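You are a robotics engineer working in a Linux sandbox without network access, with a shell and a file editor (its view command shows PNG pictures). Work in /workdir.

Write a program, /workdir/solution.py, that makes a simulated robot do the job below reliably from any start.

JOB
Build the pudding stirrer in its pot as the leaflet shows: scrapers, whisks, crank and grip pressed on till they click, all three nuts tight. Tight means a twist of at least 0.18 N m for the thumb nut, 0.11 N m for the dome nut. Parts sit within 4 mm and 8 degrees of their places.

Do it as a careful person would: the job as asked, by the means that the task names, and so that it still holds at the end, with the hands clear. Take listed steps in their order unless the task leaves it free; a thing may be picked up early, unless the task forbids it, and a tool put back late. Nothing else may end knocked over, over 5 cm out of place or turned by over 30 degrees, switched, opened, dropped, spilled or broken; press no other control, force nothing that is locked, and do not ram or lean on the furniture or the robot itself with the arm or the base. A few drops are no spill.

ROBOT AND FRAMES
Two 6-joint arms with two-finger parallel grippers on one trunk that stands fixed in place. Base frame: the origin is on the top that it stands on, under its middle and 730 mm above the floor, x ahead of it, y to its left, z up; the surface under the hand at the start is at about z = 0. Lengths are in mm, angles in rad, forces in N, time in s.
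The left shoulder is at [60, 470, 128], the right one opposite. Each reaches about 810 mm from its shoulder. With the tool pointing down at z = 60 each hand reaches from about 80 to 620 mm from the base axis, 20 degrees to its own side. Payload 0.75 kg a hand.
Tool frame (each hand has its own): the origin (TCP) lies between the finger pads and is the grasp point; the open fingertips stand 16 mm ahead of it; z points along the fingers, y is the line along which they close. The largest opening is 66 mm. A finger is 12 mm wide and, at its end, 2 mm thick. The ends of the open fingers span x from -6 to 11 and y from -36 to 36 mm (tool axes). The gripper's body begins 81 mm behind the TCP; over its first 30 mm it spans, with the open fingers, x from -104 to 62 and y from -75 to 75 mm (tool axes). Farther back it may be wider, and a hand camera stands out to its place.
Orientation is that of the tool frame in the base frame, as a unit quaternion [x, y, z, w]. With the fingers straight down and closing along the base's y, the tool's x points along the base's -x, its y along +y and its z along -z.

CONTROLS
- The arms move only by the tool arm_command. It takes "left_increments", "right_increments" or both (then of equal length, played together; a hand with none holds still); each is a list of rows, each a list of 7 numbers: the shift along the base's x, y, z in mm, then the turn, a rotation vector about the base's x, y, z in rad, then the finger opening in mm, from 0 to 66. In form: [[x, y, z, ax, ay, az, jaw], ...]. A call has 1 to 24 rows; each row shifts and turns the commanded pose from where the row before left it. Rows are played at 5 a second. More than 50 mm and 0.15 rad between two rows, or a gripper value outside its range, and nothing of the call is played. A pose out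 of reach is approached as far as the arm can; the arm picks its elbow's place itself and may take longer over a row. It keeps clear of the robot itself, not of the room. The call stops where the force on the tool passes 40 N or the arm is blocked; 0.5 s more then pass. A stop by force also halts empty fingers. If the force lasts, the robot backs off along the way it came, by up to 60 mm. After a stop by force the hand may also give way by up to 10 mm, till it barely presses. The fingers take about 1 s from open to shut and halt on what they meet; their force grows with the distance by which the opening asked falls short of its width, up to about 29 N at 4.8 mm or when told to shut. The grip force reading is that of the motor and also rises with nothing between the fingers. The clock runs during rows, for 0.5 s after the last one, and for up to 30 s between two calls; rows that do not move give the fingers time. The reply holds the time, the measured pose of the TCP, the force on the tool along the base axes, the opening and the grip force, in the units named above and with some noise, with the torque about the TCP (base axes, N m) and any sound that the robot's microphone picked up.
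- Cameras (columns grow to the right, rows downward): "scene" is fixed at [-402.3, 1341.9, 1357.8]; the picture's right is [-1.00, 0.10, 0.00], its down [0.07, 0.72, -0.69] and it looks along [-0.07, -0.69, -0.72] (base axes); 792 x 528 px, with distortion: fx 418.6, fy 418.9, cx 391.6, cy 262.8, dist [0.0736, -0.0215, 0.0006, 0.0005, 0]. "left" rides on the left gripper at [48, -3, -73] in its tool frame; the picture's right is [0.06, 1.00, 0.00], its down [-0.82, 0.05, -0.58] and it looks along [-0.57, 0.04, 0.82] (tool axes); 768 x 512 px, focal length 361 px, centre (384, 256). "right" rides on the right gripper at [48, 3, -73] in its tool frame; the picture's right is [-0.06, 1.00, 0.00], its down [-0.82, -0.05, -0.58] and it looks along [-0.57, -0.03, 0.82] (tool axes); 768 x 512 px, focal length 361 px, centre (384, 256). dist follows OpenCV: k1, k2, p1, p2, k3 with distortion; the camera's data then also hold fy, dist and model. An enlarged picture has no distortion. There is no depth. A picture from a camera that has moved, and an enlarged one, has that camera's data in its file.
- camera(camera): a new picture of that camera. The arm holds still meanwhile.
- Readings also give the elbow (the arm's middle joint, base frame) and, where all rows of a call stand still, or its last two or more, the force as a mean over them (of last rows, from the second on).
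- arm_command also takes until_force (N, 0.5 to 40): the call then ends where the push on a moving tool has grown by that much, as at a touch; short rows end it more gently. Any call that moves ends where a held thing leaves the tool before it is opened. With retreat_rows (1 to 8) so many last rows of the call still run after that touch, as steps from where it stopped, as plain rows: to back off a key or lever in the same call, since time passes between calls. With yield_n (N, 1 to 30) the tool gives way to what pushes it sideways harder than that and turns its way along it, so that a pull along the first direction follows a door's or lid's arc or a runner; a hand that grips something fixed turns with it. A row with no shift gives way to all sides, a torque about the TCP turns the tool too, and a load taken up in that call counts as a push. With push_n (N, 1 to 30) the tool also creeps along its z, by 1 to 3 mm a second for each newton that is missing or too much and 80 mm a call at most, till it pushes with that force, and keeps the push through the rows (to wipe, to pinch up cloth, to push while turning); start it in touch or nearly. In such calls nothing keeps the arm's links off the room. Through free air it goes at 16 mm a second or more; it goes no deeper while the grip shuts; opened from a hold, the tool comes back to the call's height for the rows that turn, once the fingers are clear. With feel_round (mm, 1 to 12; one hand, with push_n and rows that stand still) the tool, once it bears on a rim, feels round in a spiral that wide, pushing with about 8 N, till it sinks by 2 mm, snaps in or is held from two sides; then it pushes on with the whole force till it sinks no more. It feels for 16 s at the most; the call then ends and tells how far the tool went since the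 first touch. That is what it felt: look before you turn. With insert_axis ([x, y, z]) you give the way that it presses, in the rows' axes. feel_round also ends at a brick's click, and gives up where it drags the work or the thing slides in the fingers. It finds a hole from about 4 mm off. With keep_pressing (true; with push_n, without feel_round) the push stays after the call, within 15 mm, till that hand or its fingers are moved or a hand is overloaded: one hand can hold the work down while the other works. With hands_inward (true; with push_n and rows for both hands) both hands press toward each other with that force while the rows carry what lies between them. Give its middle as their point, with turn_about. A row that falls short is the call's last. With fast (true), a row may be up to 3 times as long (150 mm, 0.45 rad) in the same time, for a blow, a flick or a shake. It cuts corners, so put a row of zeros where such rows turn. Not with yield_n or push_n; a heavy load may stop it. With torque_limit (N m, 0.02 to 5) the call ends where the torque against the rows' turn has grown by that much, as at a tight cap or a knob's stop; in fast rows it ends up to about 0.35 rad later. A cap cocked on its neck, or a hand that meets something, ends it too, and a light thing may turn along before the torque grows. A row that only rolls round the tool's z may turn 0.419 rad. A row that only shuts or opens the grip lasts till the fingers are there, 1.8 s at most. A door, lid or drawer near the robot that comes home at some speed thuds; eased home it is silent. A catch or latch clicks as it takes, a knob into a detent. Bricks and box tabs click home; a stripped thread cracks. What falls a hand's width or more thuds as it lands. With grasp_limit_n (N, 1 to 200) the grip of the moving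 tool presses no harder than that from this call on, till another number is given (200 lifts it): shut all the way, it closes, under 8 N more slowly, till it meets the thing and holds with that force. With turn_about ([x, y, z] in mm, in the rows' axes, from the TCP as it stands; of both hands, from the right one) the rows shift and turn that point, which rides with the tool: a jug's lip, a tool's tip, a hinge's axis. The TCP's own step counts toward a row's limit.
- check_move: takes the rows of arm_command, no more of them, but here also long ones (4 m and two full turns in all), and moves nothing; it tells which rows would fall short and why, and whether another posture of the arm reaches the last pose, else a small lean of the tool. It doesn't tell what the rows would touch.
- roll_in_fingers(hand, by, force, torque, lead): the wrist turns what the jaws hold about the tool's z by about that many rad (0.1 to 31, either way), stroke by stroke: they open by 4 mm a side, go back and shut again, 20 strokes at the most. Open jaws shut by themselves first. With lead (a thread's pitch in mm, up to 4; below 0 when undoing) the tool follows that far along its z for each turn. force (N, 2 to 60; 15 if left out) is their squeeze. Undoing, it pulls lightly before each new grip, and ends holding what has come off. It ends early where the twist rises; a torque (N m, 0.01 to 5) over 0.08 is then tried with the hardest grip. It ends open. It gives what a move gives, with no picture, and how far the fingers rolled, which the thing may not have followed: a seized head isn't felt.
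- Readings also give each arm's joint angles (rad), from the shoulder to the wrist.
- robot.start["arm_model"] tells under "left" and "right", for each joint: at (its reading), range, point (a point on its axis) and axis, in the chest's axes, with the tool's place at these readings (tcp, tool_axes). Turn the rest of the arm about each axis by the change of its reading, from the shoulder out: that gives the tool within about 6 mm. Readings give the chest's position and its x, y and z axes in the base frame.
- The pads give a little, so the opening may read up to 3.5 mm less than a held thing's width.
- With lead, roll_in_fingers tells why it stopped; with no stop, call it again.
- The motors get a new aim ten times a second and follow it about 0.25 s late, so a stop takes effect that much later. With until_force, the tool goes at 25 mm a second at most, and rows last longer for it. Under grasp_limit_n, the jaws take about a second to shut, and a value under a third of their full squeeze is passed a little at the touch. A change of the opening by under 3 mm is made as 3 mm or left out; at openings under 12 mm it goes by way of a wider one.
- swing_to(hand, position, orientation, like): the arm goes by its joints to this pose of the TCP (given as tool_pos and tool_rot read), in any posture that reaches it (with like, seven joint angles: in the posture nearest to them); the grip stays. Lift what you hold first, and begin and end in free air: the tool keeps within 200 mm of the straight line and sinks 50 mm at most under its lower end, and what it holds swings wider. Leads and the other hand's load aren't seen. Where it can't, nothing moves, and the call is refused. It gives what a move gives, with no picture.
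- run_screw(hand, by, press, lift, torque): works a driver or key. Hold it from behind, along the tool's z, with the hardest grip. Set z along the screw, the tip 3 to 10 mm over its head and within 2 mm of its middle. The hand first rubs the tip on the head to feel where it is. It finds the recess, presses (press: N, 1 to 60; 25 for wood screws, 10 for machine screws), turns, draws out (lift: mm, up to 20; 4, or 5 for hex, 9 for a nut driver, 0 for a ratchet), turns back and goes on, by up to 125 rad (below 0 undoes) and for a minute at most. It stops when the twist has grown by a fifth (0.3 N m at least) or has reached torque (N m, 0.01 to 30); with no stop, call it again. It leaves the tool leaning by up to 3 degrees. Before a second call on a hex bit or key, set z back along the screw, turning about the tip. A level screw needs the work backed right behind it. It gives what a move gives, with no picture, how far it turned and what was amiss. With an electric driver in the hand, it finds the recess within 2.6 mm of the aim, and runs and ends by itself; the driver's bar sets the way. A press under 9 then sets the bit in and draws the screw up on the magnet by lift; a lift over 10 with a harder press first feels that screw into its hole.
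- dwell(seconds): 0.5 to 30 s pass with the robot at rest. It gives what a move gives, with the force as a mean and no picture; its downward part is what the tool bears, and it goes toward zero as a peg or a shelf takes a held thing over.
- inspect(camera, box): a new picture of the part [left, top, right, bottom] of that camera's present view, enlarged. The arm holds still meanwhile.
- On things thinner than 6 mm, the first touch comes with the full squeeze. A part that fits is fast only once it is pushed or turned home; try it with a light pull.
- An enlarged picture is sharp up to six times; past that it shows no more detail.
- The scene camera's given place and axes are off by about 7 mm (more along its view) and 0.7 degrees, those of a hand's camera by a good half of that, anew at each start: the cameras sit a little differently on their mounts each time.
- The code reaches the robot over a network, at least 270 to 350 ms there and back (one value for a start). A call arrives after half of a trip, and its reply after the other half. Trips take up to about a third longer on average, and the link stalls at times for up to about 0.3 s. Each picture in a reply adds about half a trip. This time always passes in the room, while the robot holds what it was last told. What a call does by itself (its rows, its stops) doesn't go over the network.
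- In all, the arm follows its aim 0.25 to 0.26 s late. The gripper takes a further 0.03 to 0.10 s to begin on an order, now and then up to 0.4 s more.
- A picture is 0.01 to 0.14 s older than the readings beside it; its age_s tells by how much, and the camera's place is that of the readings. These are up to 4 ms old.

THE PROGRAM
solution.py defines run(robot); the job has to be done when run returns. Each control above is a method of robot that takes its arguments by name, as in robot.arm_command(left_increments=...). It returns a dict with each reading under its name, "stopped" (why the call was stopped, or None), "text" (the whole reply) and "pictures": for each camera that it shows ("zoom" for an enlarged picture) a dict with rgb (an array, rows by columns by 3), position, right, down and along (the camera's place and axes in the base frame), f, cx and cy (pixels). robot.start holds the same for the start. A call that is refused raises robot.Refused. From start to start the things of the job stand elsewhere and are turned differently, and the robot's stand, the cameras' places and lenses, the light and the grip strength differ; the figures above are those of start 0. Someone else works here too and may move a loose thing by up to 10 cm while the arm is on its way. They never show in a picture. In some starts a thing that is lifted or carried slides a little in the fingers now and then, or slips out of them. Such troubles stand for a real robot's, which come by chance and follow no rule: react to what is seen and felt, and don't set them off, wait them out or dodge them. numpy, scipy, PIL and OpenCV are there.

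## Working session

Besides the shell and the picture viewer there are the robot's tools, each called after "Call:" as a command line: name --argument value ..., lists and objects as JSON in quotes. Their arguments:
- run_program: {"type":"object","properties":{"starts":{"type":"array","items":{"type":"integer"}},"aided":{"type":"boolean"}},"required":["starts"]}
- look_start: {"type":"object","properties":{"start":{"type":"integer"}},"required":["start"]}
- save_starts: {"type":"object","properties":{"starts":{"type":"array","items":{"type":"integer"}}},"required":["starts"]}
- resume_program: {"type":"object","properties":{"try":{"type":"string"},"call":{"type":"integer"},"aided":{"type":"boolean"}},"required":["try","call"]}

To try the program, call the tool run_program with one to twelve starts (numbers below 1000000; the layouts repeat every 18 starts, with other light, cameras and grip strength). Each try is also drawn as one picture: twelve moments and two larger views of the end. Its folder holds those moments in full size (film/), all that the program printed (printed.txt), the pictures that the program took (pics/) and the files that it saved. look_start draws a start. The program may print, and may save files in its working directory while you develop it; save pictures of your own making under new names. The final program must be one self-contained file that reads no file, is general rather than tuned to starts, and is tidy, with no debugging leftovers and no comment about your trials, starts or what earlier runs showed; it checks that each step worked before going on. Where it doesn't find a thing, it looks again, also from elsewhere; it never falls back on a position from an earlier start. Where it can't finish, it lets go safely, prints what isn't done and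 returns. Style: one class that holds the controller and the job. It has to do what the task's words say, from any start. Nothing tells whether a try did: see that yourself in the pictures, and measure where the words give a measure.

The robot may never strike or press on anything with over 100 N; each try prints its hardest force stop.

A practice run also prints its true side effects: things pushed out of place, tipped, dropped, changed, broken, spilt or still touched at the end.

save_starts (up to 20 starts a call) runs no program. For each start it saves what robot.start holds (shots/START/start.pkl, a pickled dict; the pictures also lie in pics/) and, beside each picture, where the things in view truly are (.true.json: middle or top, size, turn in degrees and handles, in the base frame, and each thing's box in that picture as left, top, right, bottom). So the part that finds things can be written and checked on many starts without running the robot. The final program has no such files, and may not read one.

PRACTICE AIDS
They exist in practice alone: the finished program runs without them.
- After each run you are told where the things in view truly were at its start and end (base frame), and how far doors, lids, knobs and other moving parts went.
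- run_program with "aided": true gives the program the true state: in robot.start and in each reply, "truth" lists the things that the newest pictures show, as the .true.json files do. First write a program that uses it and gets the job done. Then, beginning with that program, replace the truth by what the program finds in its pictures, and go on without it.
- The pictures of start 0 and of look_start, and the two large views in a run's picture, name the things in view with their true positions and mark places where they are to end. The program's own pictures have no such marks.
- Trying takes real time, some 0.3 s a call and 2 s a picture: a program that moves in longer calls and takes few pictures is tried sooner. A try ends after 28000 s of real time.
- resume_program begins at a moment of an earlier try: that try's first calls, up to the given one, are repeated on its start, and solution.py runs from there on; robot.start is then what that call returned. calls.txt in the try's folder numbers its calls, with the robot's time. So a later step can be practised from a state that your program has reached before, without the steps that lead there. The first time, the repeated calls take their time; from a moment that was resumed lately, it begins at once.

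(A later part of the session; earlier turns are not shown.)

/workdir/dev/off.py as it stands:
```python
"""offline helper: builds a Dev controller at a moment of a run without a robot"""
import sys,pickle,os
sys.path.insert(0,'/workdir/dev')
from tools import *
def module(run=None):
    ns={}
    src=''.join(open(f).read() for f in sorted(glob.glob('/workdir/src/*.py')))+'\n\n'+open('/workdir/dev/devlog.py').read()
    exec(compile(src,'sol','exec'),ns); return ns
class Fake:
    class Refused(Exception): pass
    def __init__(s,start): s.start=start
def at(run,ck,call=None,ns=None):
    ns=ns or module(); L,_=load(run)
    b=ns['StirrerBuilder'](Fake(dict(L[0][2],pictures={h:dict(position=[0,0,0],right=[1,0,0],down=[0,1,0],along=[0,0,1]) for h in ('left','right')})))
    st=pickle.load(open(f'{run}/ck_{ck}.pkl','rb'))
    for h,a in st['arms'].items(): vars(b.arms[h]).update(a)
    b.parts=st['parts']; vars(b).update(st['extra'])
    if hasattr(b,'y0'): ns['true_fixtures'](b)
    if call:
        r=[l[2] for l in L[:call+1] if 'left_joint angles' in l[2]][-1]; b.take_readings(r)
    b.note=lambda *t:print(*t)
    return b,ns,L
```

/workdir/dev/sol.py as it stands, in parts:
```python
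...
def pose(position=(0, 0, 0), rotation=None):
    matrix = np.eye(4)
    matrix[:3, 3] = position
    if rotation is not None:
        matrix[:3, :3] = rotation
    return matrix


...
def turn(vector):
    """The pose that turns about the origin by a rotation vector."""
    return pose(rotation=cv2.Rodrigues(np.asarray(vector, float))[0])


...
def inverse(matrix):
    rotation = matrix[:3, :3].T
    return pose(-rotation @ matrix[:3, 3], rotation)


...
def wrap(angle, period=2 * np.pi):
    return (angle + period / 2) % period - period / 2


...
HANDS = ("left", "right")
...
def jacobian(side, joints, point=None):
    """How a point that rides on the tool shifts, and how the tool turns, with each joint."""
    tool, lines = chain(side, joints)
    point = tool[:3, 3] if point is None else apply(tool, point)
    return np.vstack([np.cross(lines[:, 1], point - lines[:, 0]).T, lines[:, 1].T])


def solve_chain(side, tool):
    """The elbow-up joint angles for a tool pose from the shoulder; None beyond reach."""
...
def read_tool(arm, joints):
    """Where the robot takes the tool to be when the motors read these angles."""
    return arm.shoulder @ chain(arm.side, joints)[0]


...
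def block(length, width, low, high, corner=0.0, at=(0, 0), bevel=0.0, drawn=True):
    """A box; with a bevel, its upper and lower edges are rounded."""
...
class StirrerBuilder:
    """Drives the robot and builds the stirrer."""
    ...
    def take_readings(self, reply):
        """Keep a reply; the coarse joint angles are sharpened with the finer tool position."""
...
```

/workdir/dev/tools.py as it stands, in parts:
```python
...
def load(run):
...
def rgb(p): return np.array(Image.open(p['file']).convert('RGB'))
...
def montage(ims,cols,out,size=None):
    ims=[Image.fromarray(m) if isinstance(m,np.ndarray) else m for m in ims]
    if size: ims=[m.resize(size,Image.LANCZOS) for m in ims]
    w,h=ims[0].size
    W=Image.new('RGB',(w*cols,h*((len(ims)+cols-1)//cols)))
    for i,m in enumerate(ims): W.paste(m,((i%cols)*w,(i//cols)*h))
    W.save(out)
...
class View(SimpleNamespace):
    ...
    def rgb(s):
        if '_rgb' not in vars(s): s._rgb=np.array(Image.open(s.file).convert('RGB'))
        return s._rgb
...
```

Call:
resume_program --try "030_start4" --call 620 --aided true

```text
start 4: the program ran to its end; ended at 1574 s after 82 calls; force stops 0; side effects: st top is still touched; picture: runs/031_start4/film.png
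truly, at the start (base frame, mm): stirring pot middle [365.0, 15.0, 52.0], turned -90.0 degrees; stirrer paddle middle [435.0, 290.0, 71.0], turned -45.0 degrees; half lid middle [418.0, -277.0, 22.0], turned 1.0 degrees; half lid middle [409.0, -420.0, 22.0], turned -36.0 degrees; wooden bridge middle [363.0, -194.0, 24.0], turned 1.0 degrees; shaft bush middle [283.0, -473.0, 11.0], turned 106.0 degrees; pot scraper middle [257.0, 437.0, 17.0], turned -4.0 degrees; whisk cage middle [290.0, 349.0, 27.0], turned 33.0 degrees; thumb nut middle [330.0, 230.0, 17.0], turned -90.0 degrees; pot scraper middle [210.0, 171.0, 14.0], turned 178.0 degrees; whisk cage middle [314.0, 475.0, 17.0], turned 62.0 degrees; thumb nut middle [151.0, 200.0, 7.0], turned -124.0 degrees; stirrer crank middle [294.0, -292.0, 27.0], turned -89.0 degrees; dome nut middle [173.0, -413.0, 10.0], turned -164.0 degrees; wooden grip middle [115.0, -254.0, 12.0], turned -160.0 degrees; bridge board middle [364.0, -294.0, 9.0], turned -89.0 degrees
truly, at the end (base frame, mm): stirring pot middle [206.0, 0.0, 52.0], turned -90.0 degrees; stirrer paddle middle [204.0, 1.0, 68.0], turned 73.0 degrees; half lid middle [156.0, 7.0, 89.0], turned 90.0 degrees; half lid middle [246.0, -7.0, 43.0], turned -105.0 degrees; wooden bridge middle [206.0, 0.0, 86.0], turned 90.0 degrees; shaft bush middle [205.0, 0.0, 92.0], turned 131.0 degrees; pot scraper middle [221.0, 59.0, 41.0], turned -107.0 degrees; thumb nut middle [206.0, 104.0, 99.0], turned 78.0 degrees; whisk cage middle [309.0, 484.0, 17.0], turned 125.0 degrees; thumb nut middle [151.0, 200.0, 7.0], turned -124.0 degrees; stirrer crank middle [213.0, 27.0, 122.0], turned 73.0 degrees; dome nut middle [205.0, 0.0, 132.0], turned 52.0 degrees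; wooden grip middle [115.0, -254.0, 12.0], turned -160.0 degrees; bridge board middle [364.0, -294.0, 9.0], turned -89.0 degrees; paddle board middle [365.0, 311.0, 5.0], turned -90.0 degrees; stirrer leaflet middle [637.0, 15.0, 133.0], turned -90.0 degrees
```

```bash
cd /workdir && cat $(ls -d runs/* | tail -1)/out.txt
```

```text
[6 p3 1398s] locate dome nut [0, 1, 2] [ 171.12 -410.75    6.78] [ 0.13  0.08 -0.99] yaw -169.4 score [0.78]
[6 p3 1398s] grasp cost 8.9
[12 p4 1407s] held dome nut [3] score 0.66 moved [ 0.65  0.8  -2.53] turned [-0.28  7.93 -0.19] w 24.5
[12 p4 1407s] handover cost 0.44991365032499364 0.4235872542592766
[17 p6 1419s] held dome nut [5, 4] score 0.65 moved [ 0.31  0.34 -1.6 ] turned [ 0.13 -1.38  0.28] w 24.5
[29 p8 1438s] held dome nut [7, 6] score 0.63 moved [-0.75  0.91 -0.16] turned [1.04 0.7  0.19] w 25.0
[33 p9 1451s] held dome nut [8] score 0.68 moved [ 0.61 -0.23 -0.48] turned [0.74 0.73 0.11] w 24.8
[37 p9 1459s] hover gap 0.18367974470819032
[38 p9 1460s] lower gap 8.2 stopped in row 5 (left hand): the force on the tool changed by as much as was asked; the commanded pose now lies on the row's line, as far along as the tool got
[39 p9 1462s] lower gap 10.4 stopped in row 3 (left hand): the force on the tool changed by as much as was asked; the commanded pose now lies on the row's line, as far along as the tool got
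[40 p10 1462s]    truth [([205.0, 2.0, 136.0], 18.0, 1), ([205.0, -27.0, 119.0], -91.0, 0)]
[40 p10 1462s] CHECKPOINT domeon call 660
[41 p10 1467s] rolled 0.01142467713537467 [-0.51  0.21 10.15] tcp [201.81   3.99 142.99] F [0.6 0.1 1.9] w 24.8 gf 33.0 stop None []
[42 p11 1467s]    truth [([205.0, 2.0, 136.0], -140.0, 4), ([205.0, -27.0, 119.0], -92.0, 0)]
[46 p12 1479s] regrip 11 0.76 [201.97   3.08 123.78] [-0.55 -0.5  -1.92]
[49 p12 1484s]    off [ 0.29 -1.05  0.97]
[52 p12 1495s] rolled 5.383877818230534 0.04842611647924955 [-2.17 -0.69  9.43] tcp [201.24   1.71 142.49] F [  2.7 -10.6  -1.9] w 24.7 gf 33.6 stop None []
[53 p13 1495s]    truth [([205.0, 0.0, 135.0], -99.0, 1), ([195.0, 26.0, 121.0], 111.0, 1)]
[57 p14 1506s] regrip 13 0.75 [201.22   2.65 123.48] [-0.09  0.52 -1.48]
[58 p14 1508s]    off [-0.81 -0.41 -0.53]
[61 p14 1520s] rolled 5.381360489601582 0.0019149168021500137 [-1.63 -0.32  8.04] tcp [200.64   3.05 142.59] F [  5.1 -14.    0.9] w 24.7 gf 32.6 stop None []
[62 p15 1520s]    truth [([205.0, 1.0, 133.0], -52.0, 1), ([205.0, 29.0, 120.0], 90.0, 1)]
[66 p16 1531s] regrip 15 0.73 [201.61   1.94 122.65] [-0.06 -0.74 -0.93]
[69 p16 1536s]    off [0.38 0.09 0.32]
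[72 p16 1547s] rolled 5.380813378048795 0.0583355967643945 [-1.89 -0.93  6.3 ] tcp [201.48   1.38 140.  ] F [ 0.7 -2.8  3.5] w 24.1 gf 33.3 stop None []
[73 p17 1547s]    truth [([205.0, 0.0, 132.0], -1.0, 0), ([205.0, 28.0, 120.0], 90.0, 0)]
[77 p18 1558s] regrip 17 0.74 [200.81   2.28 121.36] [-0.86  0.25 -0.47]
[78 p18 1561s]    off [ 0.65 -0.22  0.17]
[81 p18 1573s] rolled 5.37327810326835 0.023941385960647092 [-2.12 -1.    6.07] tcp [201.48   1.22 139.94] F [  3.2 -11.8  -0.9] w 24.7 gf 32.8 stop None []
[82 p19 1573s]    truth [([205.0, 0.0, 132.0], 52.0, 2), ([213.0, 27.0, 122.0], 73.0, 2)]
```

```bash
cd /workdir/dev && cat > t22.py <<'E'
from tools import *
L,P=load('/workdir/runs/031_start4')
for i,(n,kw,r,_) in enumerate(L):
    if r.get('truth'): print(i,n,[(t['name'][-6:],t['centre'],t['yaw'],t['tilt']) for t in r['truth'] if t['name'] in('half lid','stirrer crank','stirrer paddle')])
montage([rgb(P[i]) for i in (9,10,12,14,16,18)],3,'/workdir/pics/m.png',(640,427))
E
python3 t22.py
```

```text
0 start [('paddle', [206.0, 1.0, 66.0], -92.0, 0), ('lf lid', [155.0, 1.0, 92.0], 90.0, 8), ('lf lid', [258.0, 3.0, 86.0], -89.0, 0), (' crank', [206.0, -27.0, 119.0], -91.0, 0)]
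1 arm_command [('paddle', [206.0, 1.0, 66.0], -92.0, 0), ('lf lid', [155.0, 1.0, 92.0], 90.0, 8), ('lf lid', [258.0, 3.0, 86.0], -89.0, 0), (' crank', [206.0, -27.0, 119.0], -91.0, 0)]
2 inspect [('lf lid', [155.0, 1.0, 92.0], 90.0, 8), ('lf lid', [258.0, 3.0, 86.0], -89.0, 0), (' crank', [206.0, -27.0, 119.0], -91.0, 0)]
3 arm_command [('lf lid', [155.0, 1.0, 92.0], 90.0, 8), ('lf lid', [258.0, 3.0, 86.0], -89.0, 0), (' crank', [206.0, -27.0, 119.0], -91.0, 0)]
4 inspect [('lf lid', [155.0, 1.0, 92.0], 90.0, 8), ('lf lid', [258.0, 3.0, 86.0], -89.0, 0), (' crank', [206.0, -27.0, 119.0], -91.0, 0)]
5 arm_command [('lf lid', [155.0, 1.0, 92.0], 90.0, 8), ('lf lid', [258.0, 3.0, 86.0], -89.0, 0), (' crank', [206.0, -27.0, 119.0], -91.0, 0)]
6 inspect [('lf lid', [155.0, 1.0, 92.0], 90.0, 8), ('lf lid', [258.0, 3.0, 86.0], -89.0, 0), (' crank', [206.0, -27.0, 119.0], -91.0, 0)]
7 arm_command [('lf lid', [155.0, 1.0, 92.0], 90.0, 8), ('lf lid', [258.0, 3.0, 86.0], -89.0, 0), (' crank', [206.0, -27.0, 119.0], -91.0, 0)]
8 arm_command [('lf lid', [155.0, 1.0, 92.0], 90.0, 8), ('lf lid', [258.0, 3.0, 86.0], -89.0, 0), (' crank', [206.0, -27.0, 119.0], -91.0, 0)]
9 arm_command [('lf lid', [155.0, 1.0, 92.0], 90.0, 8), ('lf lid', [258.0, 3.0, 86.0], -89.0, 0), (' crank', [206.0, -27.0, 119.0], -91.0, 0)]
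10 arm_command [('lf lid', [155.0, 1.0, 92.0], 90.0, 8), ('lf lid', [258.0, 3.0, 86.0], -89.0, 0), (' crank', [206.0, -27.0, 119.0], -91.0, 0)]
11 arm_command [('lf lid', [155.0, 1.0, 92.0], 90.0, 8), ('lf lid', [258.0, 3.0, 86.0], -89.0, 0), (' crank', [206.0, -27.0, 119.0], -91.0, 0)]
12 inspect [('lf lid', [155.0, 1.0, 92.0], 90.0, 8), ('lf lid', [258.0, 3.0, 86.0], -89.0, 0), (' crank', [206.0, -27.0, 119.0], -91.0, 0)]
13 arm_command [('lf lid', [155.0, 1.0, 92.0], 90.0, 8), ('lf lid', [258.0, 3.0, 86.0], -89.0, 0), (' crank', [206.0, -27.0, 119.0], -91.0, 0)]
14 arm_command [('lf lid', [155.0, 1.0, 92.0], 90.0, 8), ('lf lid', [258.0, 3.0, 86.0], -89.0, 0), (' crank', [206.0, -27.0, 119.0], -91.0, 0)]
15 arm_command [('lf lid', [155.0, 1.0, 92.0], 90.0, 8), ('lf lid', [258.0, 3.0, 86.0], -89.0, 0), (' crank', [206.0, -27.0, 119.0], -91.0, 0)]
16 inspect [('lf lid', [155.0, 1.0, 92.0], 90.0, 8), ('lf lid', [258.0, 3.0, 86.0], -89.0, 0), (' crank', [206.0, -27.0, 119.0], -91.0, 0)]
17 inspect [('lf lid', [155.0, 1.0, 92.0], 90.0, 8), ('lf lid', [258.0, 3.0, 86.0], -89.0, 0), (' crank', [206.0, -27.0, 119.0], -91.0, 0)]
18 arm_command [('lf lid', [155.0, 1.0, 92.0], 90.0, 8), ('lf lid', [258.0, 3.0, 86.0], -89.0, 0), (' crank', [206.0, -27.0, 119.0], -91.0, 0)]
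19 arm_command [('lf lid', [155.0, 1.0, 92.0], 90.0, 8), ('lf lid', [258.0, 3.0, 86.0], -89.0, 0), (' crank', [206.0, -27.0, 119.0], -91.0, 0)]
20 arm_command [('lf lid', [155.0, 1.0, 92.0], 90.0, 8), ('lf lid', [258.0, 3.0, 86.0], -89.0, 0), (' crank', [206.0, -27.0, 119.0], -91.0, 0)]
21 arm_command [('lf lid', [155.0, 1.0, 92.0], 90.0, 8), ('lf lid', [258.0, 3.0, 86.0], -89.0, 0), (' crank', [206.0, -27.0, 119.0], -91.0, 0)]
22 arm_command [('lf lid', [155.0, 1.0, 92.0], 90.0, 8), ('lf lid', [258.0, 3.0, 86.0], -89.0, 0), (' crank', [206.0, -27.0, 119.0], -91.0, 0)]
23 arm_command [('lf lid', [155.0, 1.0, 92.0], 90.0, 8), ('lf lid', [258.0, 3.0, 86.0], -89.0, 0), (' crank', [206.0, -27.0, 119.0], -91.0, 0)]
24 arm_command [('lf lid', [155.0, 1.0, 92.0], 90.0, 8), ('lf lid', [258.0, 3.0, 86.0], -89.0, 0), (' crank', [206.0, -27.0, 119.0], -91.0, 0)]
25 arm_command [('lf lid', [155.0, 1.0, 92.0], 90.0, 8), ('lf lid', [258.0, 3.0, 86.0], -89.0, 0), (' crank', [206.0, -27.0, 119.0], -91.0, 0)]
26 arm_command [('lf lid', [155.0, 1.0, 92.0], 90.0, 8), ('lf lid', [258.0, 3.0, 86.0], -89.0, 0), (' crank', [206.0, -27.0, 119.0], -91.0, 0)]
27 arm_command [('lf lid', [155.0, 1.0, 92.0], 90.0, 8), ('lf lid', [258.0, 3.0, 86.0], -89.0, 0), (' crank', [206.0, -27.0, 119.0], -91.0, 0)]
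28 inspect [('lf lid', [155.0, 1.0, 92.0], 90.0, 8), ('lf lid', [258.0, 3.0, 86.0], -89.0, 0), (' crank', [206.0, -27.0, 119.0], -91.0, 0)]
29 inspect [('lf lid', [155.0, 1.0, 92.0], 90.0, 8), ('lf lid', [258.0, 3.0, 86.0], -89.0, 0), (' crank', [206.0, -27.0, 119.0], -91.0, 0)]
30 arm_command [('lf lid', [155.0, 1.0, 92.0], 90.0, 8), ('lf lid', [258.0, 3.0, 86.0], -89.0, 0), (' crank', [206.0, -27.0, 119.0], -91.0, 0)]
31 arm_command [('lf lid', [155.0, 1.0, 92.0], 90.0, 8), ('lf lid', [258.0, 3.0, 86.0], -89.0, 0), (' crank', [206.0, -27.0, 119.0], -91.0, 0)]
32 arm_command [('lf lid', [155.0, 1.0, 92.0], 90.0, 8), ('lf lid', [258.0, 3.0, 86.0], -89.0, 0), (' crank', [206.0, -27.0, 119.0], -91.0, 0)]
33 inspect [('paddle', [206.0, 1.0, 66.0], -92.0, 0), ('lf lid', [155.0, 1.0, 92.0], 90.0, 8), ('lf lid', [258.0, 3.0, 86.0], -89.0, 0), (' crank', [206.0, -27.0, 119.0], -91.0, 0)]
34 arm_command [('paddle', [206.0, 1.0, 66.0], -92.0, 0), ('lf lid', [155.0, 1.0, 92.0], 90.0, 8), ('lf lid', [258.0, 3.0, 86.0], -89.0, 0), (' crank', [206.0, -27.0, 119.0], -91.0, 0)]
35 arm_command [('paddle', [206.0, 1.0, 66.0], -92.0, 0), ('lf lid', [155.0, 1.0, 92.0], 90.0, 8), ('lf lid', [258.0, 3.0, 86.0], -89.0, 0), (' crank', [206.0, -27.0, 119.0], -91.0, 0)]
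36 arm_command [('paddle', [206.0, 1.0, 66.0], -92.0, 0), ('lf lid', [155.0, 1.0, 92.0], 90.0, 8), ('lf lid', [258.0, 3.0, 86.0], -89.0, 0), (' crank', [206.0, -27.0, 119.0], -91.0, 0)]
37 arm_command [('paddle', [206.0, 1.0, 66.0], -92.0, 0), ('lf lid', [155.0, 1.0, 92.0], 90.0, 8), ('lf lid', [258.0, 3.0, 86.0], -89.0, 0), (' crank', [206.0, -27.0, 119.0], -91.0, 0)]
38 arm_command [('paddle', [206.0, 1.0, 66.0], -92.0, 0), ('lf lid', [155.0, 1.0, 92.0], 90.0, 8), ('lf lid', [258.0, 3.0, 86.0], -89.0, 0), (' crank', [205.0, -27.0, 119.0], -91.0, 0)]
39 arm_command [('paddle', [206.0, 1.0, 66.0], -92.0, 0), ('lf lid', [155.0, 1.0, 92.0], 90.0, 8), ('lf lid', [258.0, 3.0, 86.0], -89.0, 0), (' crank', [205.0, -27.0, 119.0], -91.0, 0)]
40 camera [('paddle', [206.0, 1.0, 66.0], -92.0, 0), ('lf lid', [155.0, 1.0, 92.0], 90.0, 8), ('lf lid', [258.0, 3.0, 86.0], -89.0, 0), (' crank', [205.0, -27.0, 119.0], -91.0, 0)]
41 arm_command [('paddle', [206.0, 1.0, 66.0], -92.0, 0), ('lf lid', [155.0, 1.0, 91.0], 90.0, 8), ('lf lid', [258.0, 3.0, 86.0], -89.0, 0), (' crank', [205.0, -27.0, 119.0], -92.0, 0)]
42 camera [('paddle', [206.0, 1.0, 66.0], -92.0, 0), ('lf lid', [155.0, 1.0, 91.0], 90.0, 8), ('lf lid', [258.0, 3.0, 86.0], -89.0, 0), (' crank', [205.0, -27.0, 119.0], -92.0, 0)]
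43 arm_command [('paddle', [206.0, 1.0, 66.0], -92.0, 0), ('lf lid', [155.0, 1.0, 91.0], 90.0, 8), ('lf lid', [258.0, 3.0, 86.0], -89.0, 0), (' crank', [205.0, -27.0, 119.0], -92.0, 0)]
44 arm_command [('paddle', [206.0, 1.0, 66.0], -92.0, 0), ('lf lid', [155.0, 1.0, 91.0], 90.0, 8), ('lf lid', [258.0, 3.0, 86.0], -89.0, 0), (' crank', [205.0, -27.0, 119.0], -92.0, 0)]
45 arm_command [('paddle', [206.0, 1.0, 66.0], -92.0, 0), ('lf lid', [155.0, 1.0, 91.0], 90.0, 8), ('lf lid', [258.0, 3.0, 86.0], -89.0, 0), (' crank', [205.0, -27.0, 119.0], -92.0, 0)]
46 inspect [('paddle', [206.0, 1.0, 66.0], -92.0, 0), ('lf lid', [155.0, 1.0, 91.0], 90.0, 8), ('lf lid', [258.0, 3.0, 86.0], -89.0, 0), (' crank', [205.0, -27.0, 119.0], -92.0, 0)]
47 arm_command [('paddle', [206.0, 1.0, 66.0], -92.0, 0), ('lf lid', [155.0, 1.0, 91.0], 90.0, 8), ('lf lid', [258.0, 3.0, 86.0], -89.0, 0), (' crank', [205.0, -27.0, 119.0], -92.0, 0)]
48 arm_command [('paddle', [206.0, 1.0, 66.0], -92.0, 0), ('lf lid', [155.0, 1.0, 91.0], 90.0, 8), ('lf lid', [258.0, 3.0, 86.0], -89.0, 0), (' crank', [205.0, -27.0, 119.0], -92.0, 0)]
49 arm_command [('paddle', [206.0, 1.0, 66.0], -92.0, 0), ('lf lid', [155.0, 1.0, 91.0], 90.0, 8), ('lf lid', [258.0, 3.0, 86.0], -89.0, 0), (' crank', [205.0, -27.0, 119.0], -92.0, 0)]
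50 arm_command [('paddle', [206.0, 1.0, 66.0], -92.0, 0), ('lf lid', [155.0, 1.0, 91.0], 90.0, 8), ('lf lid', [258.0, 3.0, 86.0], -89.0, 0), (' crank', [205.0, -27.0, 119.0], -92.0, 0)]
51 arm_command [('paddle', [205.0, 1.0, 74.0], 168.0, 1), ('lf lid', [155.0, 1.0, 91.0], 90.0, 8), ('lf lid', [255.0, -9.0, 86.0], -90.0, 10), (' crank', [179.0, 6.0, 128.0], 168.0, 1)]
52 arm_command [('paddle', [205.0, 1.0, 68.0], 110.0, 1), ('lf lid', [155.0, 1.0, 91.0], 90.0, 8), ('lf lid', [245.0, 20.0, 42.0], -67.0, 18), (' crank', [195.0, 26.0, 121.0], 111.0, 1)]
53 camera [('paddle', [205.0, 1.0, 68.0], 110.0, 1), ('lf lid', [155.0, 1.0, 91.0], 90.0, 8), ('lf lid', [245.0, 20.0, 42.0], -67.0, 18), (' crank', [195.0, 26.0, 121.0], 111.0, 1)]
54 arm_command [('paddle', [205.0, 1.0, 66.0], 110.0, 0), ('lf lid', [155.0, 1.0, 91.0], 90.0, 8), ('lf lid', [246.0, 20.0, 41.0], -67.0, 18), (' crank', [195.0, 27.0, 119.0], 110.0, 0)]
55 arm_command [('paddle', [205.0, 1.0, 66.0], 110.0, 0), ('lf lid', [155.0, 1.0, 91.0], 90.0, 8), ('lf lid', [246.0, 20.0, 41.0], -67.0, 18), (' crank', [195.0, 27.0, 119.0], 110.0, 0)]
56 arm_command [('paddle', [205.0, 1.0, 66.0], 110.0, 0), ('lf lid', [155.0, 1.0, 91.0], 90.0, 8), ('lf lid', [246.0, 20.0, 41.0], -67.0, 18), (' crank', [195.0, 27.0, 119.0], 110.0, 0)]
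57 inspect [('paddle', [205.0, 1.0, 66.0], 110.0, 0), ('lf lid', [155.0, 1.0, 91.0], 90.0, 8), ('lf lid', [246.0, 20.0, 41.0], -67.0, 18), (' crank', [195.0, 27.0, 119.0], 110.0, 0)]
58 arm_command [('paddle', [205.0, 1.0, 66.0], 110.0, 0), ('lf lid', [155.0, 1.0, 91.0], 90.0, 8), ('lf lid', [246.0, 20.0, 41.0], -67.0, 18), (' crank', [195.0, 27.0, 119.0], 110.0, 0)]
59 arm_command [('paddle', [205.0, 1.0, 66.0], 110.0, 0), ('lf lid', [155.0, 1.0, 91.0], 90.0, 8), ('lf lid', [246.0, 20.0, 41.0], -67.0, 18), (' crank', [195.0, 27.0, 119.0], 110.0, 0)]
60 arm_command [('paddle', [205.0, 0.0, 74.0], 91.0, 4), ('lf lid', [155.0, 1.0, 93.0], 90.0, 4), ('lf lid', [248.0, 6.0, 46.0], -87.0, 21), (' crank', [205.0, 31.0, 125.0], 91.0, 4)]
61 arm_command [('paddle', [204.0, 1.0, 67.0], 90.0, 1), ('lf lid', [154.0, 1.0, 86.0], 90.0, 0), ('lf lid', [248.0, 6.0, 44.0], -87.0, 20), (' crank', [205.0, 29.0, 120.0], 90.0, 1)]
62 camera [('lf lid', [154.0, 1.0, 86.0], 90.0, 0), ('lf lid', [249.0, 6.0, 44.0], -87.0, 20), (' crank', [205.0, 29.0, 120.0], 90.0, 1)]
63 arm_command [('lf lid', [154.0, 1.0, 86.0], 90.0, 0), ('lf lid', [249.0, 6.0, 44.0], -87.0, 20), (' crank', [205.0, 28.0, 119.0], 91.0, 0)]
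64 arm_command [('lf lid', [154.0, 1.0, 86.0], 90.0, 0), ('lf lid', [249.0, 6.0, 44.0], -87.0, 20), (' crank', [205.0, 28.0, 119.0], 91.0, 0)]
65 arm_command [('lf lid', [154.0, 1.0, 86.0], 90.0, 0), ('lf lid', [249.0, 6.0, 44.0], -87.0, 20), (' crank', [205.0, 28.0, 119.0], 91.0, 0)]
66 inspect [('lf lid', [154.0, 1.0, 86.0], 90.0, 0), ('lf lid', [249.0, 6.0, 44.0], -87.0, 20), (' crank', [205.0, 28.0, 119.0], 91.0, 0)]
67 arm_command [('lf lid', [154.0, 1.0, 86.0], 90.0, 0), ('lf lid', [249.0, 6.0, 44.0], -87.0, 20), (' crank', [205.0, 28.0, 119.0], 91.0, 0)]
68 arm_command [('lf lid', [154.0, 1.0, 86.0], 90.0, 0), ('lf lid', [249.0, 6.0, 44.0], -87.0, 20), (' crank', [205.0, 28.0, 119.0], 91.0, 0)]
69 arm_command [('lf lid', [154.0, 1.0, 86.0], 90.0, 0), ('lf lid', [249.0, 6.0, 44.0], -87.0, 20), (' crank', [205.0, 28.0, 119.0], 91.0, 0)]
70 arm_command [('lf lid', [154.0, 1.0, 86.0], 90.0, 0), ('lf lid', [249.0, 6.0, 44.0], -87.0, 19), (' crank', [205.0, 28.0, 119.0], 91.0, 0)]
71 arm_command [('lf lid', [154.0, 1.0, 86.0], 90.0, 0), ('lf lid', [249.0, 5.0, 41.0], -87.0, 18), (' crank', [205.0, 28.0, 120.0], 90.0, 1)]
72 arm_command [('lf lid', [154.0, 1.0, 86.0], 90.0, 0), ('lf lid', [250.0, 4.0, 40.0], -87.0, 18), (' crank', [205.0, 28.0, 120.0], 90.0, 0)]
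73 camera [('lf lid', [154.0, 1.0, 86.0], 90.0, 0), ('lf lid', [250.0, 4.0, 40.0], -87.0, 18), (' crank', [205.0, 28.0, 120.0], 90.0, 0)]
74 arm_command [('lf lid', [154.0, 1.0, 86.0], 90.0, 0), ('lf lid', [250.0, 4.0, 40.0], -87.0, 18), (' crank', [204.0, 28.0, 119.0], 90.0, 0)]
75 arm_command [('lf lid', [154.0, 1.0, 86.0], 90.0, 0), ('lf lid', [250.0, 4.0, 40.0], -87.0, 18), (' crank', [204.0, 28.0, 119.0], 90.0, 0)]
76 arm_command [('lf lid', [154.0, 1.0, 86.0], 90.0, 0), ('lf lid', [250.0, 4.0, 40.0], -87.0, 18), (' crank', [204.0, 28.0, 119.0], 90.0, 0)]
77 inspect [('lf lid', [154.0, 1.0, 86.0], 90.0, 0), ('lf lid', [250.0, 4.0, 40.0], -87.0, 18), (' crank', [204.0, 28.0, 119.0], 90.0, 0)]
78 arm_command [('lf lid', [154.0, 1.0, 86.0], 90.0, 0), ('lf lid', [250.0, 4.0, 40.0], -87.0, 18), (' crank', [204.0, 28.0, 119.0], 90.0, 0)]
79 arm_command [('lf lid', [154.0, 1.0, 86.0], 90.0, 0), ('lf lid', [250.0, 4.0, 40.0], -87.0, 18), (' crank', [204.0, 28.0, 119.0], 90.0, 0)]
80 arm_command [('lf lid', [155.0, 8.0, 93.0], 89.0, 5), ('lf lid', [245.0, -6.0, 45.0], -105.0, 21), (' crank', [214.0, 28.0, 126.0], 73.0, 2)]
81 arm_command [('lf lid', [156.0, 7.0, 89.0], 90.0, 9), ('lf lid', [246.0, -6.0, 43.0], -105.0, 19), (' crank', [213.0, 27.0, 122.0], 73.0, 2)]
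82 camera [('paddle', [204.0, 1.0, 68.0], 73.0, 2), ('lf lid', [156.0, 7.0, 89.0], 90.0, 9), ('lf lid', [246.0, -7.0, 43.0], -105.0, 19), (' crank', [213.0, 27.0, 122.0], 73.0, 2)]
```

View /workdir/pics/m.png

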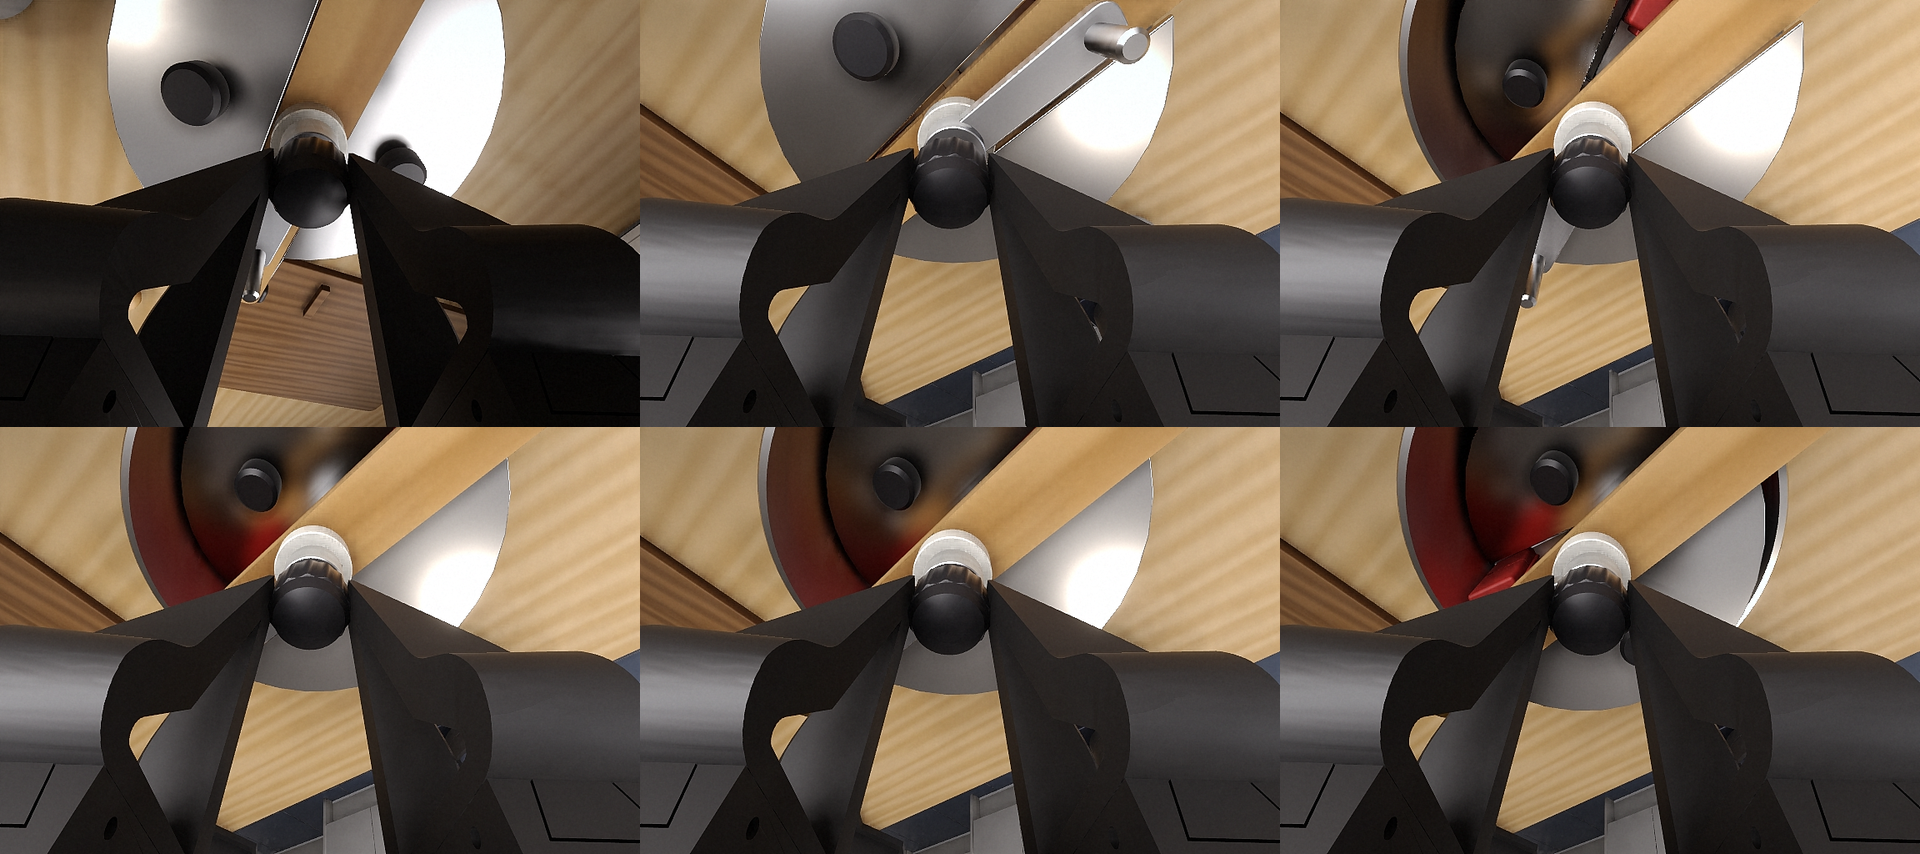

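```bash
cd /workdir/dev && cat > t22.py <<'E'
from tools import *
L,P=load('/workdir/runs/031_start4')
for i in list(range(47,55))+[58,59,60,61,70,71,72,79,80,81]:
    n,kw,r,_=L[i]
    if 'left_tool_pos' in r:
        rows=np.array(kw['left_increments']); print(i,len(rows),rows[:,:3].sum(0),r['left_tool_pos'],r['left_joint angles'],r['left_wrist_force'])
print(np.array(L[51][1]['left_increments'])[:,:6]*[1,1,1,100,100,100])
E
python3 t22.py
```

```text
47 4 [ 1.8  -0.23  2.74] [203.8, -3.6, 136.8] [1.295, 0.496, 0.0, 1.166, -0.047, 1.475, 2.676] [2.9, -11.0, 1.7]
48 5 [0.84 0.02 4.49] [204.5, -3.9, 138.0] [1.292, 0.492, 0.0, 1.168, -0.042, 1.47, 2.672] [3.0, -13.4, 1.7]
49 4 [-1.44 -0.14  3.25] [205.6, -3.9, 140.3] [1.29, 0.485, 0.0, 1.173, -0.044, 1.461, 2.676] [2.5, -11.3, -0.1]
50 1 [0. 0. 0.] [205.0, -4.4, 140.8] [1.293, 0.483, 0.0, 1.175, -0.047, 1.459, 2.677] [3.2, -13.0, 1.5]
51 24 [ 0.04 -0.19 -1.84] [205.6, -3.6, 147.9] [1.292, 0.51, 0.0, 1.107, -0.049, 1.539, -0.639] [-1.2, 2.7, -1.8]
52 15 [-0.   -0.   -0.31] [203.9, -5.1, 141.7] [1.304, 0.49, 0.0, 1.159, -0.068, 1.475, -2.707] [2.7, -10.6, -1.9]
54 1 [0. 0. 0.] [204.5, -4.6, 141.6] [1.302, 0.49, 0.0, 1.161, -0.068, 1.477, -2.717] [1.9, -7.7, -0.1]
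58 3 [-3.    0.51  1.43] [204.4, -3.2, 141.5] [1.293, 0.483, 0.0, 1.171, -0.045, 1.468, 2.697] [5.2, -12.1, 1.7]
59 1 [0. 0. 0.] [204.0, -3.2, 141.6] [1.293, 0.482, 0.0, 1.173, -0.045, 1.468, 2.698] [0.6, -6.0, 1.3]
60 24 [-0.05  0.18 -0.89] [205.5, -1.6, 148.5] [1.293, 0.51, 0.0, 1.105, -0.056, 1.552, -0.616] [-1.6, 10.3, -6.5]
61 15 [-0.   -0.   -0.31] [203.3, -3.8, 141.8] [1.306, 0.483, 0.0, 1.169, -0.073, 1.471, -2.683] [5.1, -14.0, 0.9]
70 1 [0. 0. 0.] [204.4, -5.1, 139.8] [1.295, 0.494, 0.0, 1.159, -0.049, 1.475, 2.679] [-1.9, 6.5, -0.8]
71 24 [-0.25  0.9  -1.72] [205.2, -4.3, 140.0] [1.297, 0.531, 0.0, 1.098, -0.058, 1.548, -0.628] [-1.2, 6.0, 1.1]
72 15 [-0.    0.   -0.31] [204.1, -5.5, 139.2] [1.306, 0.504, 0.0, 1.145, -0.075, 1.491, -2.702] [0.7, -2.8, 3.5]
79 1 [0. 0. 0.] [203.7, -4.8, 138.2] [1.295, 0.492, 0.0, 1.168, -0.042, 1.468, 2.684] [4.0, -14.1, 1.6]
80 24 [-0.08  0.25 -1.44] [205.7, -3.0, 144.7] [1.292, 0.524, 0.0, 1.094, -0.049, 1.557, -0.625] [-3.3, 11.0, -5.6]
81 15 [-0.   -0.   -0.31] [204.1, -5.6, 139.2] [1.306, 0.496, 0.0, 1.159, -0.072, 1.473, -2.69] [3.2, -11.8, -0.9]
[[ -0.    -0.    -0.02   0.74  -0.25 -14.12]
 [ -0.    -0.    -0.02   0.73  -0.24 -13.83]
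 [ -0.    -0.    -0.02   0.73  -0.24 -13.83]
 [ -0.    -0.    -0.02   0.73  -0.24 -13.83]
 [ -0.    -0.    -0.02   0.73  -0.24 -13.83]
 [ -0.    -0.    -0.02   0.73  -0.24 -13.83]
 [ -0.    -0.    -0.02   0.73  -0.24 -13.83]
 [ -0.    -0.    -0.02   0.73  -0.24 -13.83]
 [ -0.    -0.    -0.02   0.73  -0.24 -13.83]
 [ -0.    -0.    -0.02   0.73  -0.24 -13.83]
 [ -0.    -0.    -0.02   0.73  -0.24 -13.83]
 [ -0.    -0.    -0.02   0.73  -0.24 -13.83]
 [ -0.    -0.    -0.02   0.73  -0.24 -13.83]
 [ -0.    -0.    -0.02   0.73  -0.24 -13.83]
 [ -0.    -0.    -0.02   0.73  -0.24 -13.83]
 [ -0.    -0.    -0.02   0.73  -0.24 -13.83]
 [ -0.    -0.    -0.02   0.73  -0.24 -13.83]
 [ -0.    -0.    -0.02   0.73  -0.24 -13.83]
 [  0.32  -1.15   0.02   0.16  -0.44 -13.85]
 [ -0.    -0.    -0.02   0.75  -0.32 -13.82]
 [ -0.28   0.97  -1.4    1.18  -0.17 -13.82]
 [ -0.    -0.    -0.02   0.73  -0.26 -13.82]
 [ -0.    -0.    -0.02   0.73  -0.26 -13.82]
 [ -0.    -0.    -0.02   0.73  -0.26 -13.82]]
```

```bash
cd /workdir/dev && cat > t24.py <<'E'
from off import *
import sys
ns=module(); globals().update({k:v for k,v in ns.items() if not k.startswith('__')})
for run in ('016_start4','011_start0','012_start10','013_start3'):
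    L,_=load('/workdir/runs/'+run)
    b=StirrerBuilder(Fake(L[0][2]))
    for h in HANDS:
        a=b.arms[h]; b.take_readings(L[0][2]); cmd=pose(read_tool(a,a.joints)[:3,3],np.diag([-1,1,-1.])); D=[];T=[];Q=[]
        for n,kw,r,_ in L[1:]:
            if n!='arm_command': continue
            if r['stopped'] or 'short' in r['text'] or len(kw)>1: break
            rows=kw.get(h+'_increments')
            if not rows: continue
            for row in rows: cmd=pose(cmd[:3,3]+row[:3],turn(row[3:6])[:3,:3]@cmd[:3,:3])
            b.take_readings(r)
            if a.width<60 and r[h+'_gripper_force']>10: break
            q=solve_chain(a.side,inverse(a.shoulder)@cmd); J=jacobian(a.side,a.joints)
            D.append(wrap(q-a.joints)); T.append(J.T@np.r_[a.force/1000,r[h+'_ft_torque']]); Q.append(np.linalg.inv(J))
        D=np.array(D);T=np.array(T);Q=np.array(Q); n=len(D)
        if n<12: continue
        # D = -T/K + Q[:,:, :3] @ p0
        A=np.zeros((n,6,9))
        for j in range(6): A[:,j,j]=T[:,j]
        A[:,:,6:]=Q[:,:,:3]
        x=np.linalg.lstsq(A.reshape(-1,9),D.ravel(),rcond=None)[0]; R=D-A@x
        print(run,h,n,'mrad per Nm',x[:6]*1000,'p0',x[6:],'sd D',D.std(0)*1000,'res',R.std(0)*1000,'mean',R.mean(0)*1000)
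E
python3 t24.py
```

```text
Traceback (most recent call last):
  File "/workdir/dev/t24.py", line 6, in <module>
    b=StirrerBuilder(Fake(L[0][2]))
  File "sol", line 625, in __init__
KeyError: 'left'
```

```bash
cd /workdir/dev && sed -i "s/b=StirrerBuilder(Fake(L\[0\]\[2\]))/b=StirrerBuilder(Fake(dict(L[0][2],pictures={h:dict(position=[0,0,0],right=[1,0,0],down=[0,1,0],along=[0,0,1]) for h in HANDS})))/; s/'016_start4'/'014_start4','015_start4'/" t24.py && python3 t24.py
```

```text
014_start4 left 17 mrad per Nm [  0.31  -9.85  -2.9   -5.54   1.9  -42.65] p0 [ 0.76 -0.92 -5.42] sd D [ 5.56 19.77 32.72 15.14 15.56 21.96] res [5.3  9.65 8.99 9.13 7.22 7.8 ] mean [ 0.37 -7.71 -0.97 -1.55 -2.08  5.93]
014_start4 right 14 mrad per Nm [ 2.49 -6.7  -2.89 -3.84  0.41 98.34] p0 [ 0.2   1.54 -5.71] sd D [ 4.95 23.23 38.02 15.97 13.31 30.05] res [5.27 9.9  4.72 6.96 7.6  8.9 ] mean [ -2.77 -11.01  -1.89  -3.42  -1.08   1.01]
011_start0 left 70 mrad per Nm [  0.86 -12.66  -2.81  -0.3   -0.   -25.29] p0 [ 1.3  -0.95 -3.74] sd D [11.19  8.82  8.04  9.6   7.53 12.11] res [3.4  7.53 5.42 6.53 4.78 6.2 ] mean [ 0.46 -7.28 -5.07 -0.61 -2.05  3.34]
011_start0 right 21 mrad per Nm [ -0.39  -6.54  -2.   -10.3   -1.59 -41.6 ] p0 [-0.42  1.67 -6.74] sd D [ 3.81 11.2  15.73 14.85 13.01 22.6 ] res [4.09 8.65 9.01 8.33 8.15 9.37] mean [-3.08 -6.59 -2.39 -2.21 -3.64  3.04]
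012_start10 left 24 mrad per Nm [ -0.38  -8.97  -2.13   5.69   0.46 -74.95] p0 [ 0.96 -0.86 -7.29] sd D [ 3.75 11.05 12.67 17.59  8.5  22.47] res [3.51 9.85 6.16 9.56 4.82 8.68] mean [-2.92 -9.98 -5.22 -0.95 -0.89  4.32]
012_start10 right 34 mrad per Nm [ 1.64 -0.61 -3.23  8.98  0.83 -1.75] p0 [ 0.18  1.55 -4.12] sd D [ 4.54 11.31 12.99 13.43  9.31 17.4 ] res [3.37 8.95 5.69 7.37 6.61 7.93] mean [ -2.52 -10.66  -2.06   0.26  -1.65   0.87]
013_start3 left 16 mrad per Nm [ -0.64 -11.38  -2.63  10.01   1.43  36.12] p0 [-0.27 -0.74 -6.86] sd D [ 4.47 11.99  7.9  23.83  6.77 27.81] res [ 3.81 11.91  3.79  8.77  4.09  8.36] mean [-2.38 -9.57 -4.18 -3.78 -2.81  4.24]
013_start3 right 25 mrad per Nm [  2.17   3.82  -4.71   5.01  -0.83 -32.6 ] p0 [ 5.33 -0.14 -4.27] sd D [ 3.06 32.87 57.5  17.56 21.51 33.11] res [ 7.24  9.31 10.06  8.41 10.78 10.55] mean [  7.22 -16.08   9.91  -4.26  -2.97  11.28]
```

```bash
cd /workdir/dev && python3 - <<'E'
s=open('t24.py').read()
s=s.replace("Q.append(np.linalg.inv(J))","Q.append(np.linalg.inv(J)@np.block([[np.eye(3),np.zeros((3,3))],[np.zeros((3,3)),cmd[:3,:3]]]))")
s=s.replace("A=np.zeros((n,6,9))","A=np.zeros((n,6,18))").replace("A[:,:,6:]=Q[:,:,:3]","A[:,:,6:12]=Q; A[:,:,12:]=np.eye(6)").replace("reshape(-1,9)","reshape(-1,18)")
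s=s.replace("'p0',x[6:],","'p0',x[6:9],x[9:12]*1000,'c',x[12:]*1000,")
s+="        if run=='011_start0' and h=='left': print(np.c_[D*1000,T][:40])\n"
open('t24.py','w').write(s)
E
python3 t24.py
```

```text
014_start4 left 17 mrad per Nm [ 0.5  -3.59 -2.96 -3.04  2.01  3.3 ] p0 [ 1.77 -0.87 -7.67] [-2.54  4.98 10.13] c [  3.02 -12.45  -3.65  -3.35  -0.07  18.91] sd D [ 5.56 19.77 32.72 15.14 15.56 21.96] res [3.38 8.44 6.49 8.07 5.3  4.33] mean [-0.  0. -0.  0.  0. -0.]
014_start4 right 14 mrad per Nm [ 3.24 -4.47 -3.01  1.9   0.09 69.74] p0 [ 1.74  1.87 -7.35] [ 1.37  0.87 17.63] c [ -0.76 -15.79  -2.29  -3.87   2.72 -15.05] sd D [ 4.95 23.23 38.02 15.97 13.31 30.05] res [6.62 9.16 3.67 6.38 6.54 7.74] mean [-0.  0.  0.  0.  0.  0.]
011_start0 left 70 mrad per Nm [  0.57  -9.56  -3.33  -2.62  -0.2  -26.08] p0 [ 2.13 -0.49 -6.45] [-0.13 -1.45 45.52] c [  1.41  -9.84 -12.48   0.24   6.98  50.12] sd D [11.19  8.82  8.04  9.6   7.53 12.11] res [3.57 6.75 4.13 5.6  5.01 4.86] mean [-0. -0.  0.  0.  0. -0.]
[[ -2.94 -18.14   7.82 -11.07 -17.99  16.49   0.79   0.24  -2.18  -0.07  -1.39   0.08]
 [  2.48  -4.17  -0.81 -13.04  -6.89  22.18  -1.36   0.17   2.02   0.26   1.46   0.03]
 [  0.21  11.7    6.18  35.72 -10.96 -36.83  -0.45  -0.22  -1.82   0.39  -0.49  -0.06]
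 [  4.78  11.16  -9.16  -8.57 -22.08   3.66   0.24   0.53   1.99   0.05   1.18   0.08]
 [  6.04  -6.38   4.57   6.76 -11.71  -6.86  -1.05   0.11  -1.66   0.26  -1.28  -0.04]
 [ -1.26  -7.74  12.17 -18.8  -10.38  26.7    1.16   0.77  -1.62  -0.41  -1.27   0.02]
 [ -1.08 -19.34  22.31   4.1  -20.89   2.18   0.21  -0.24  -2.08   0.13  -0.95   0.  ]
 [  1.7   -5.07   2.81  -3.01 -12.01   9.09  -1.31   0.34   2.46   0.35   2.31   0.  ]
 [  1.42 -25.26  14.09   9.57 -19.84  -3.6   -1.1    0.19  -2.23   0.23  -1.77  -0.09]
 [ -1.06  -3.99  12.4  -20.08 -25.12  16.67   0.01  -0.15  -1.97  -0.2   -0.74   0.12]
 [ -6.49   4.93  -5.61  -9.14 -12.53  19.89  -1.07   0.     1.46   0.6    0.87  -0.06]
 [ -6.14 -19.42   8.26  13.86 -19.77  -7.31  -0.04   0.58  -2.24   0.03  -1.42  -0.09]
 [  0.97 -14.36  10.72 -13.9   -8.62  19.     0.19   0.11  -1.87  -0.35  -1.3    0.04]
 [ -4.79 -18.06  22.91  -7.97 -22.75  18.33  -2.39   0.12   2.06  -0.06   2.78  -0.  ]
 [ -3.71  -9.54  14.61   0.91 -11.53  -7.24   0.02   0.07  -1.8    0.04  -1.28   0.07]
 [  2.13   0.16   4.56   0.12 -15.89 -16.67   0.55  -0.19   0.78  -0.35   0.76   0.04]
 [  8.31 -15.06  11.37  -6.57 -14.91  -0.26  -0.75   0.8   -1.34   0.56  -1.36  -0.04]
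 [  3.17  -1.89  -0.69  -2.66 -16.78  -2.11   0.5    0.41   2.09  -0.22   1.59  -0.05]
 [ -0.08  -0.94  11.66  -3.89 -16.1    9.17   0.32  -0.87  -0.5    0.13   0.34  -0.1 ]
 [  0.42  -1.41  15.22  -5.39 -18.14  11.81   0.03  -0.99  -0.78  -0.13   0.18  -0.04]
 [ 88.99 -16.87  21.04 -37.35 -64.59  61.87  -0.35   0.1   -1.06   0.24  -0.68   0.01]
 [  0.55   4.01  -1.65   6.44  -7.44 -10.08   0.77   0.17   1.56  -0.6    0.49   0.05]
 [ -1.14  -7.33   8.59  -5.42 -18.39  11.45   0.01   0.26  -1.38  -0.28  -0.7   -0.03]
 [  3.09  -7.87   5.98  -6.43 -12.23  19.82   0.53   0.2   -1.45  -0.36  -0.73  -0.  ]
 [  0.24  -8.95  11.21   3.52 -20.36   2.36   0.09   0.24  -1.67   0.04  -0.96   0.02]
 [  4.96  -8.49  12.45   8.14 -20.94  -2.1   -0.29   0.13  -1.49   0.12  -0.79  -0.01]
 [  1.94   6.43   9.38  -1.09 -13.19  12.4   -0.05  -0.42  -0.72  -0.05  -0.14  -0.03]
 [  0.83   5.15   3.71  -6.89 -12.95  10.57  -0.1   -0.33  -0.49  -0.12   0.22  -0.01]
 [  4.46   7.22  -5.42   7.17  -7.52   4.8    0.12  -0.12   1.32   0.08   0.28   0.03]
 [  0.96  -2.48   3.69   2.86 -12.9   -3.05   0.55  -0.32   1.38  -0.24   0.7    0.03]
 [  5.87   4.92  -4.21  -5.1  -20.82  13.25   0.03   0.29   2.04   0.04   1.31  -0.03]
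 [ -0.22 -13.22  14.91   7.88 -19.71 -11.9   -0.42   0.4   -1.61   0.16  -1.17   0.01]
 [  2.04  -5.11   6.23  -3.1  -15.51  10.11  -0.22  -0.07  -1.59  -0.35  -0.71  -0.03]
 [  1.51  -8.58   3.87 -10.26 -12.56  13.95   0.31   0.24  -1.2   -0.01  -0.72   0.  ]
 [  2.99  -6.78  10.24   8.79 -12.58  -4.61  -0.19   0.11  -1.65   0.27  -1.07   0.01]
 [  1.89  -3.57  10.85   6.22 -11.47  -3.23   0.07  -0.16  -0.26   0.05   0.38   0.05]
 [  8.83   2.66  -6.57   5.21  -9.86  -0.33   0.69  -0.01   1.46  -0.44   0.89   0.01]
 [  3.82   4.51  -6.62  -3.5   -6.67   7.78  -0.01  -0.2    1.2    0.17   0.13  -0.04]
 [ -3.04   4.1    4.93 -11.21 -13.82  10.12   0.31   0.11  -0.7   -0.04  -0.08  -0.08]
 [ -2.43   0.44  -8.09   6.59 -12.96  -3.42   0.07   0.23   2.18  -0.13   1.49  -0.01]]
011_start0 right 21 mrad per Nm [ -2.09  -2.78  -2.88  -5.16   0.28 -47.27] p0 [ 1.23  0.75 -8.38] [  6.32   0.64 -19.23] c [-0.18 -9.11 -6.18  0.81 -1.12 23.07] sd D [ 3.81 11.2  15.73 14.85 13.01 22.6 ] res [4.23 9.07 7.6  7.73 6.02 6.04] mean [ 0. -0. -0. -0. -0. -0.]
012_start10 left 24 mrad per Nm [ 0.23 -3.15 -2.27  0.68  0.17 -9.99] p0 [ 1.97 -1.04 -9.45] [ -3.66   2.22 -53.37] c [ -0.59 -14.74  -8.75  -1.53   3.45 -47.41] sd D [ 3.75 11.05 12.67 17.59  8.5  22.47] res [3.3  8.88 6.09 6.63 4.27 4.28] mean [ 0. -0. -0.  0.  0.  0.]
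012_start10 right 34 mrad per Nm [  2.31  -1.29  -3.48   7.37  -0.32 -35.45] p0 [ 1.18  2.12 -5.76] [  2.26   1.68 129.34] c [  -1.77  -14.92   -3.33   -0.87    1.64 -127.1 ] sd D [ 4.54 11.31 12.99 13.43  9.31 17.4 ] res [4.08 9.06 5.27 5.2  5.99 5.71] mean [ 0.  0.  0. -0.  0. -0.]
013_start3 left 16 mrad per Nm [-0.55 -3.79 -3.21  8.02  0.74 -0.08] p0 [ 1.33 -0.67 -8.37] [ -3.54   0.96 127.11] c [ -0.72 -16.2   -4.37   0.27  -0.95 129.3 ] sd D [ 4.47 11.99  7.9  23.83  6.77 27.81] res [ 3.27 11.04  3.42  5.68  5.33  4.33] mean [-0.  0. -0.  0. -0.  0.]
013_start3 right 25 mrad per Nm [ 1.29 -1.89 -2.04  6.12 -0.58 19.99] p0 [ 4.93  0.24 -4.32] [  -0.62   -0.7  -242.9 ] c [  4.46 -17.34  10.56  -1.47  -3.02 251.73] sd D [ 3.06 32.87 57.5  17.56 21.51 33.11] res [6.69 7.83 9.28 8.11 9.55 9.95] mean [-0.  0. -0. -0. -0. -0.]
```

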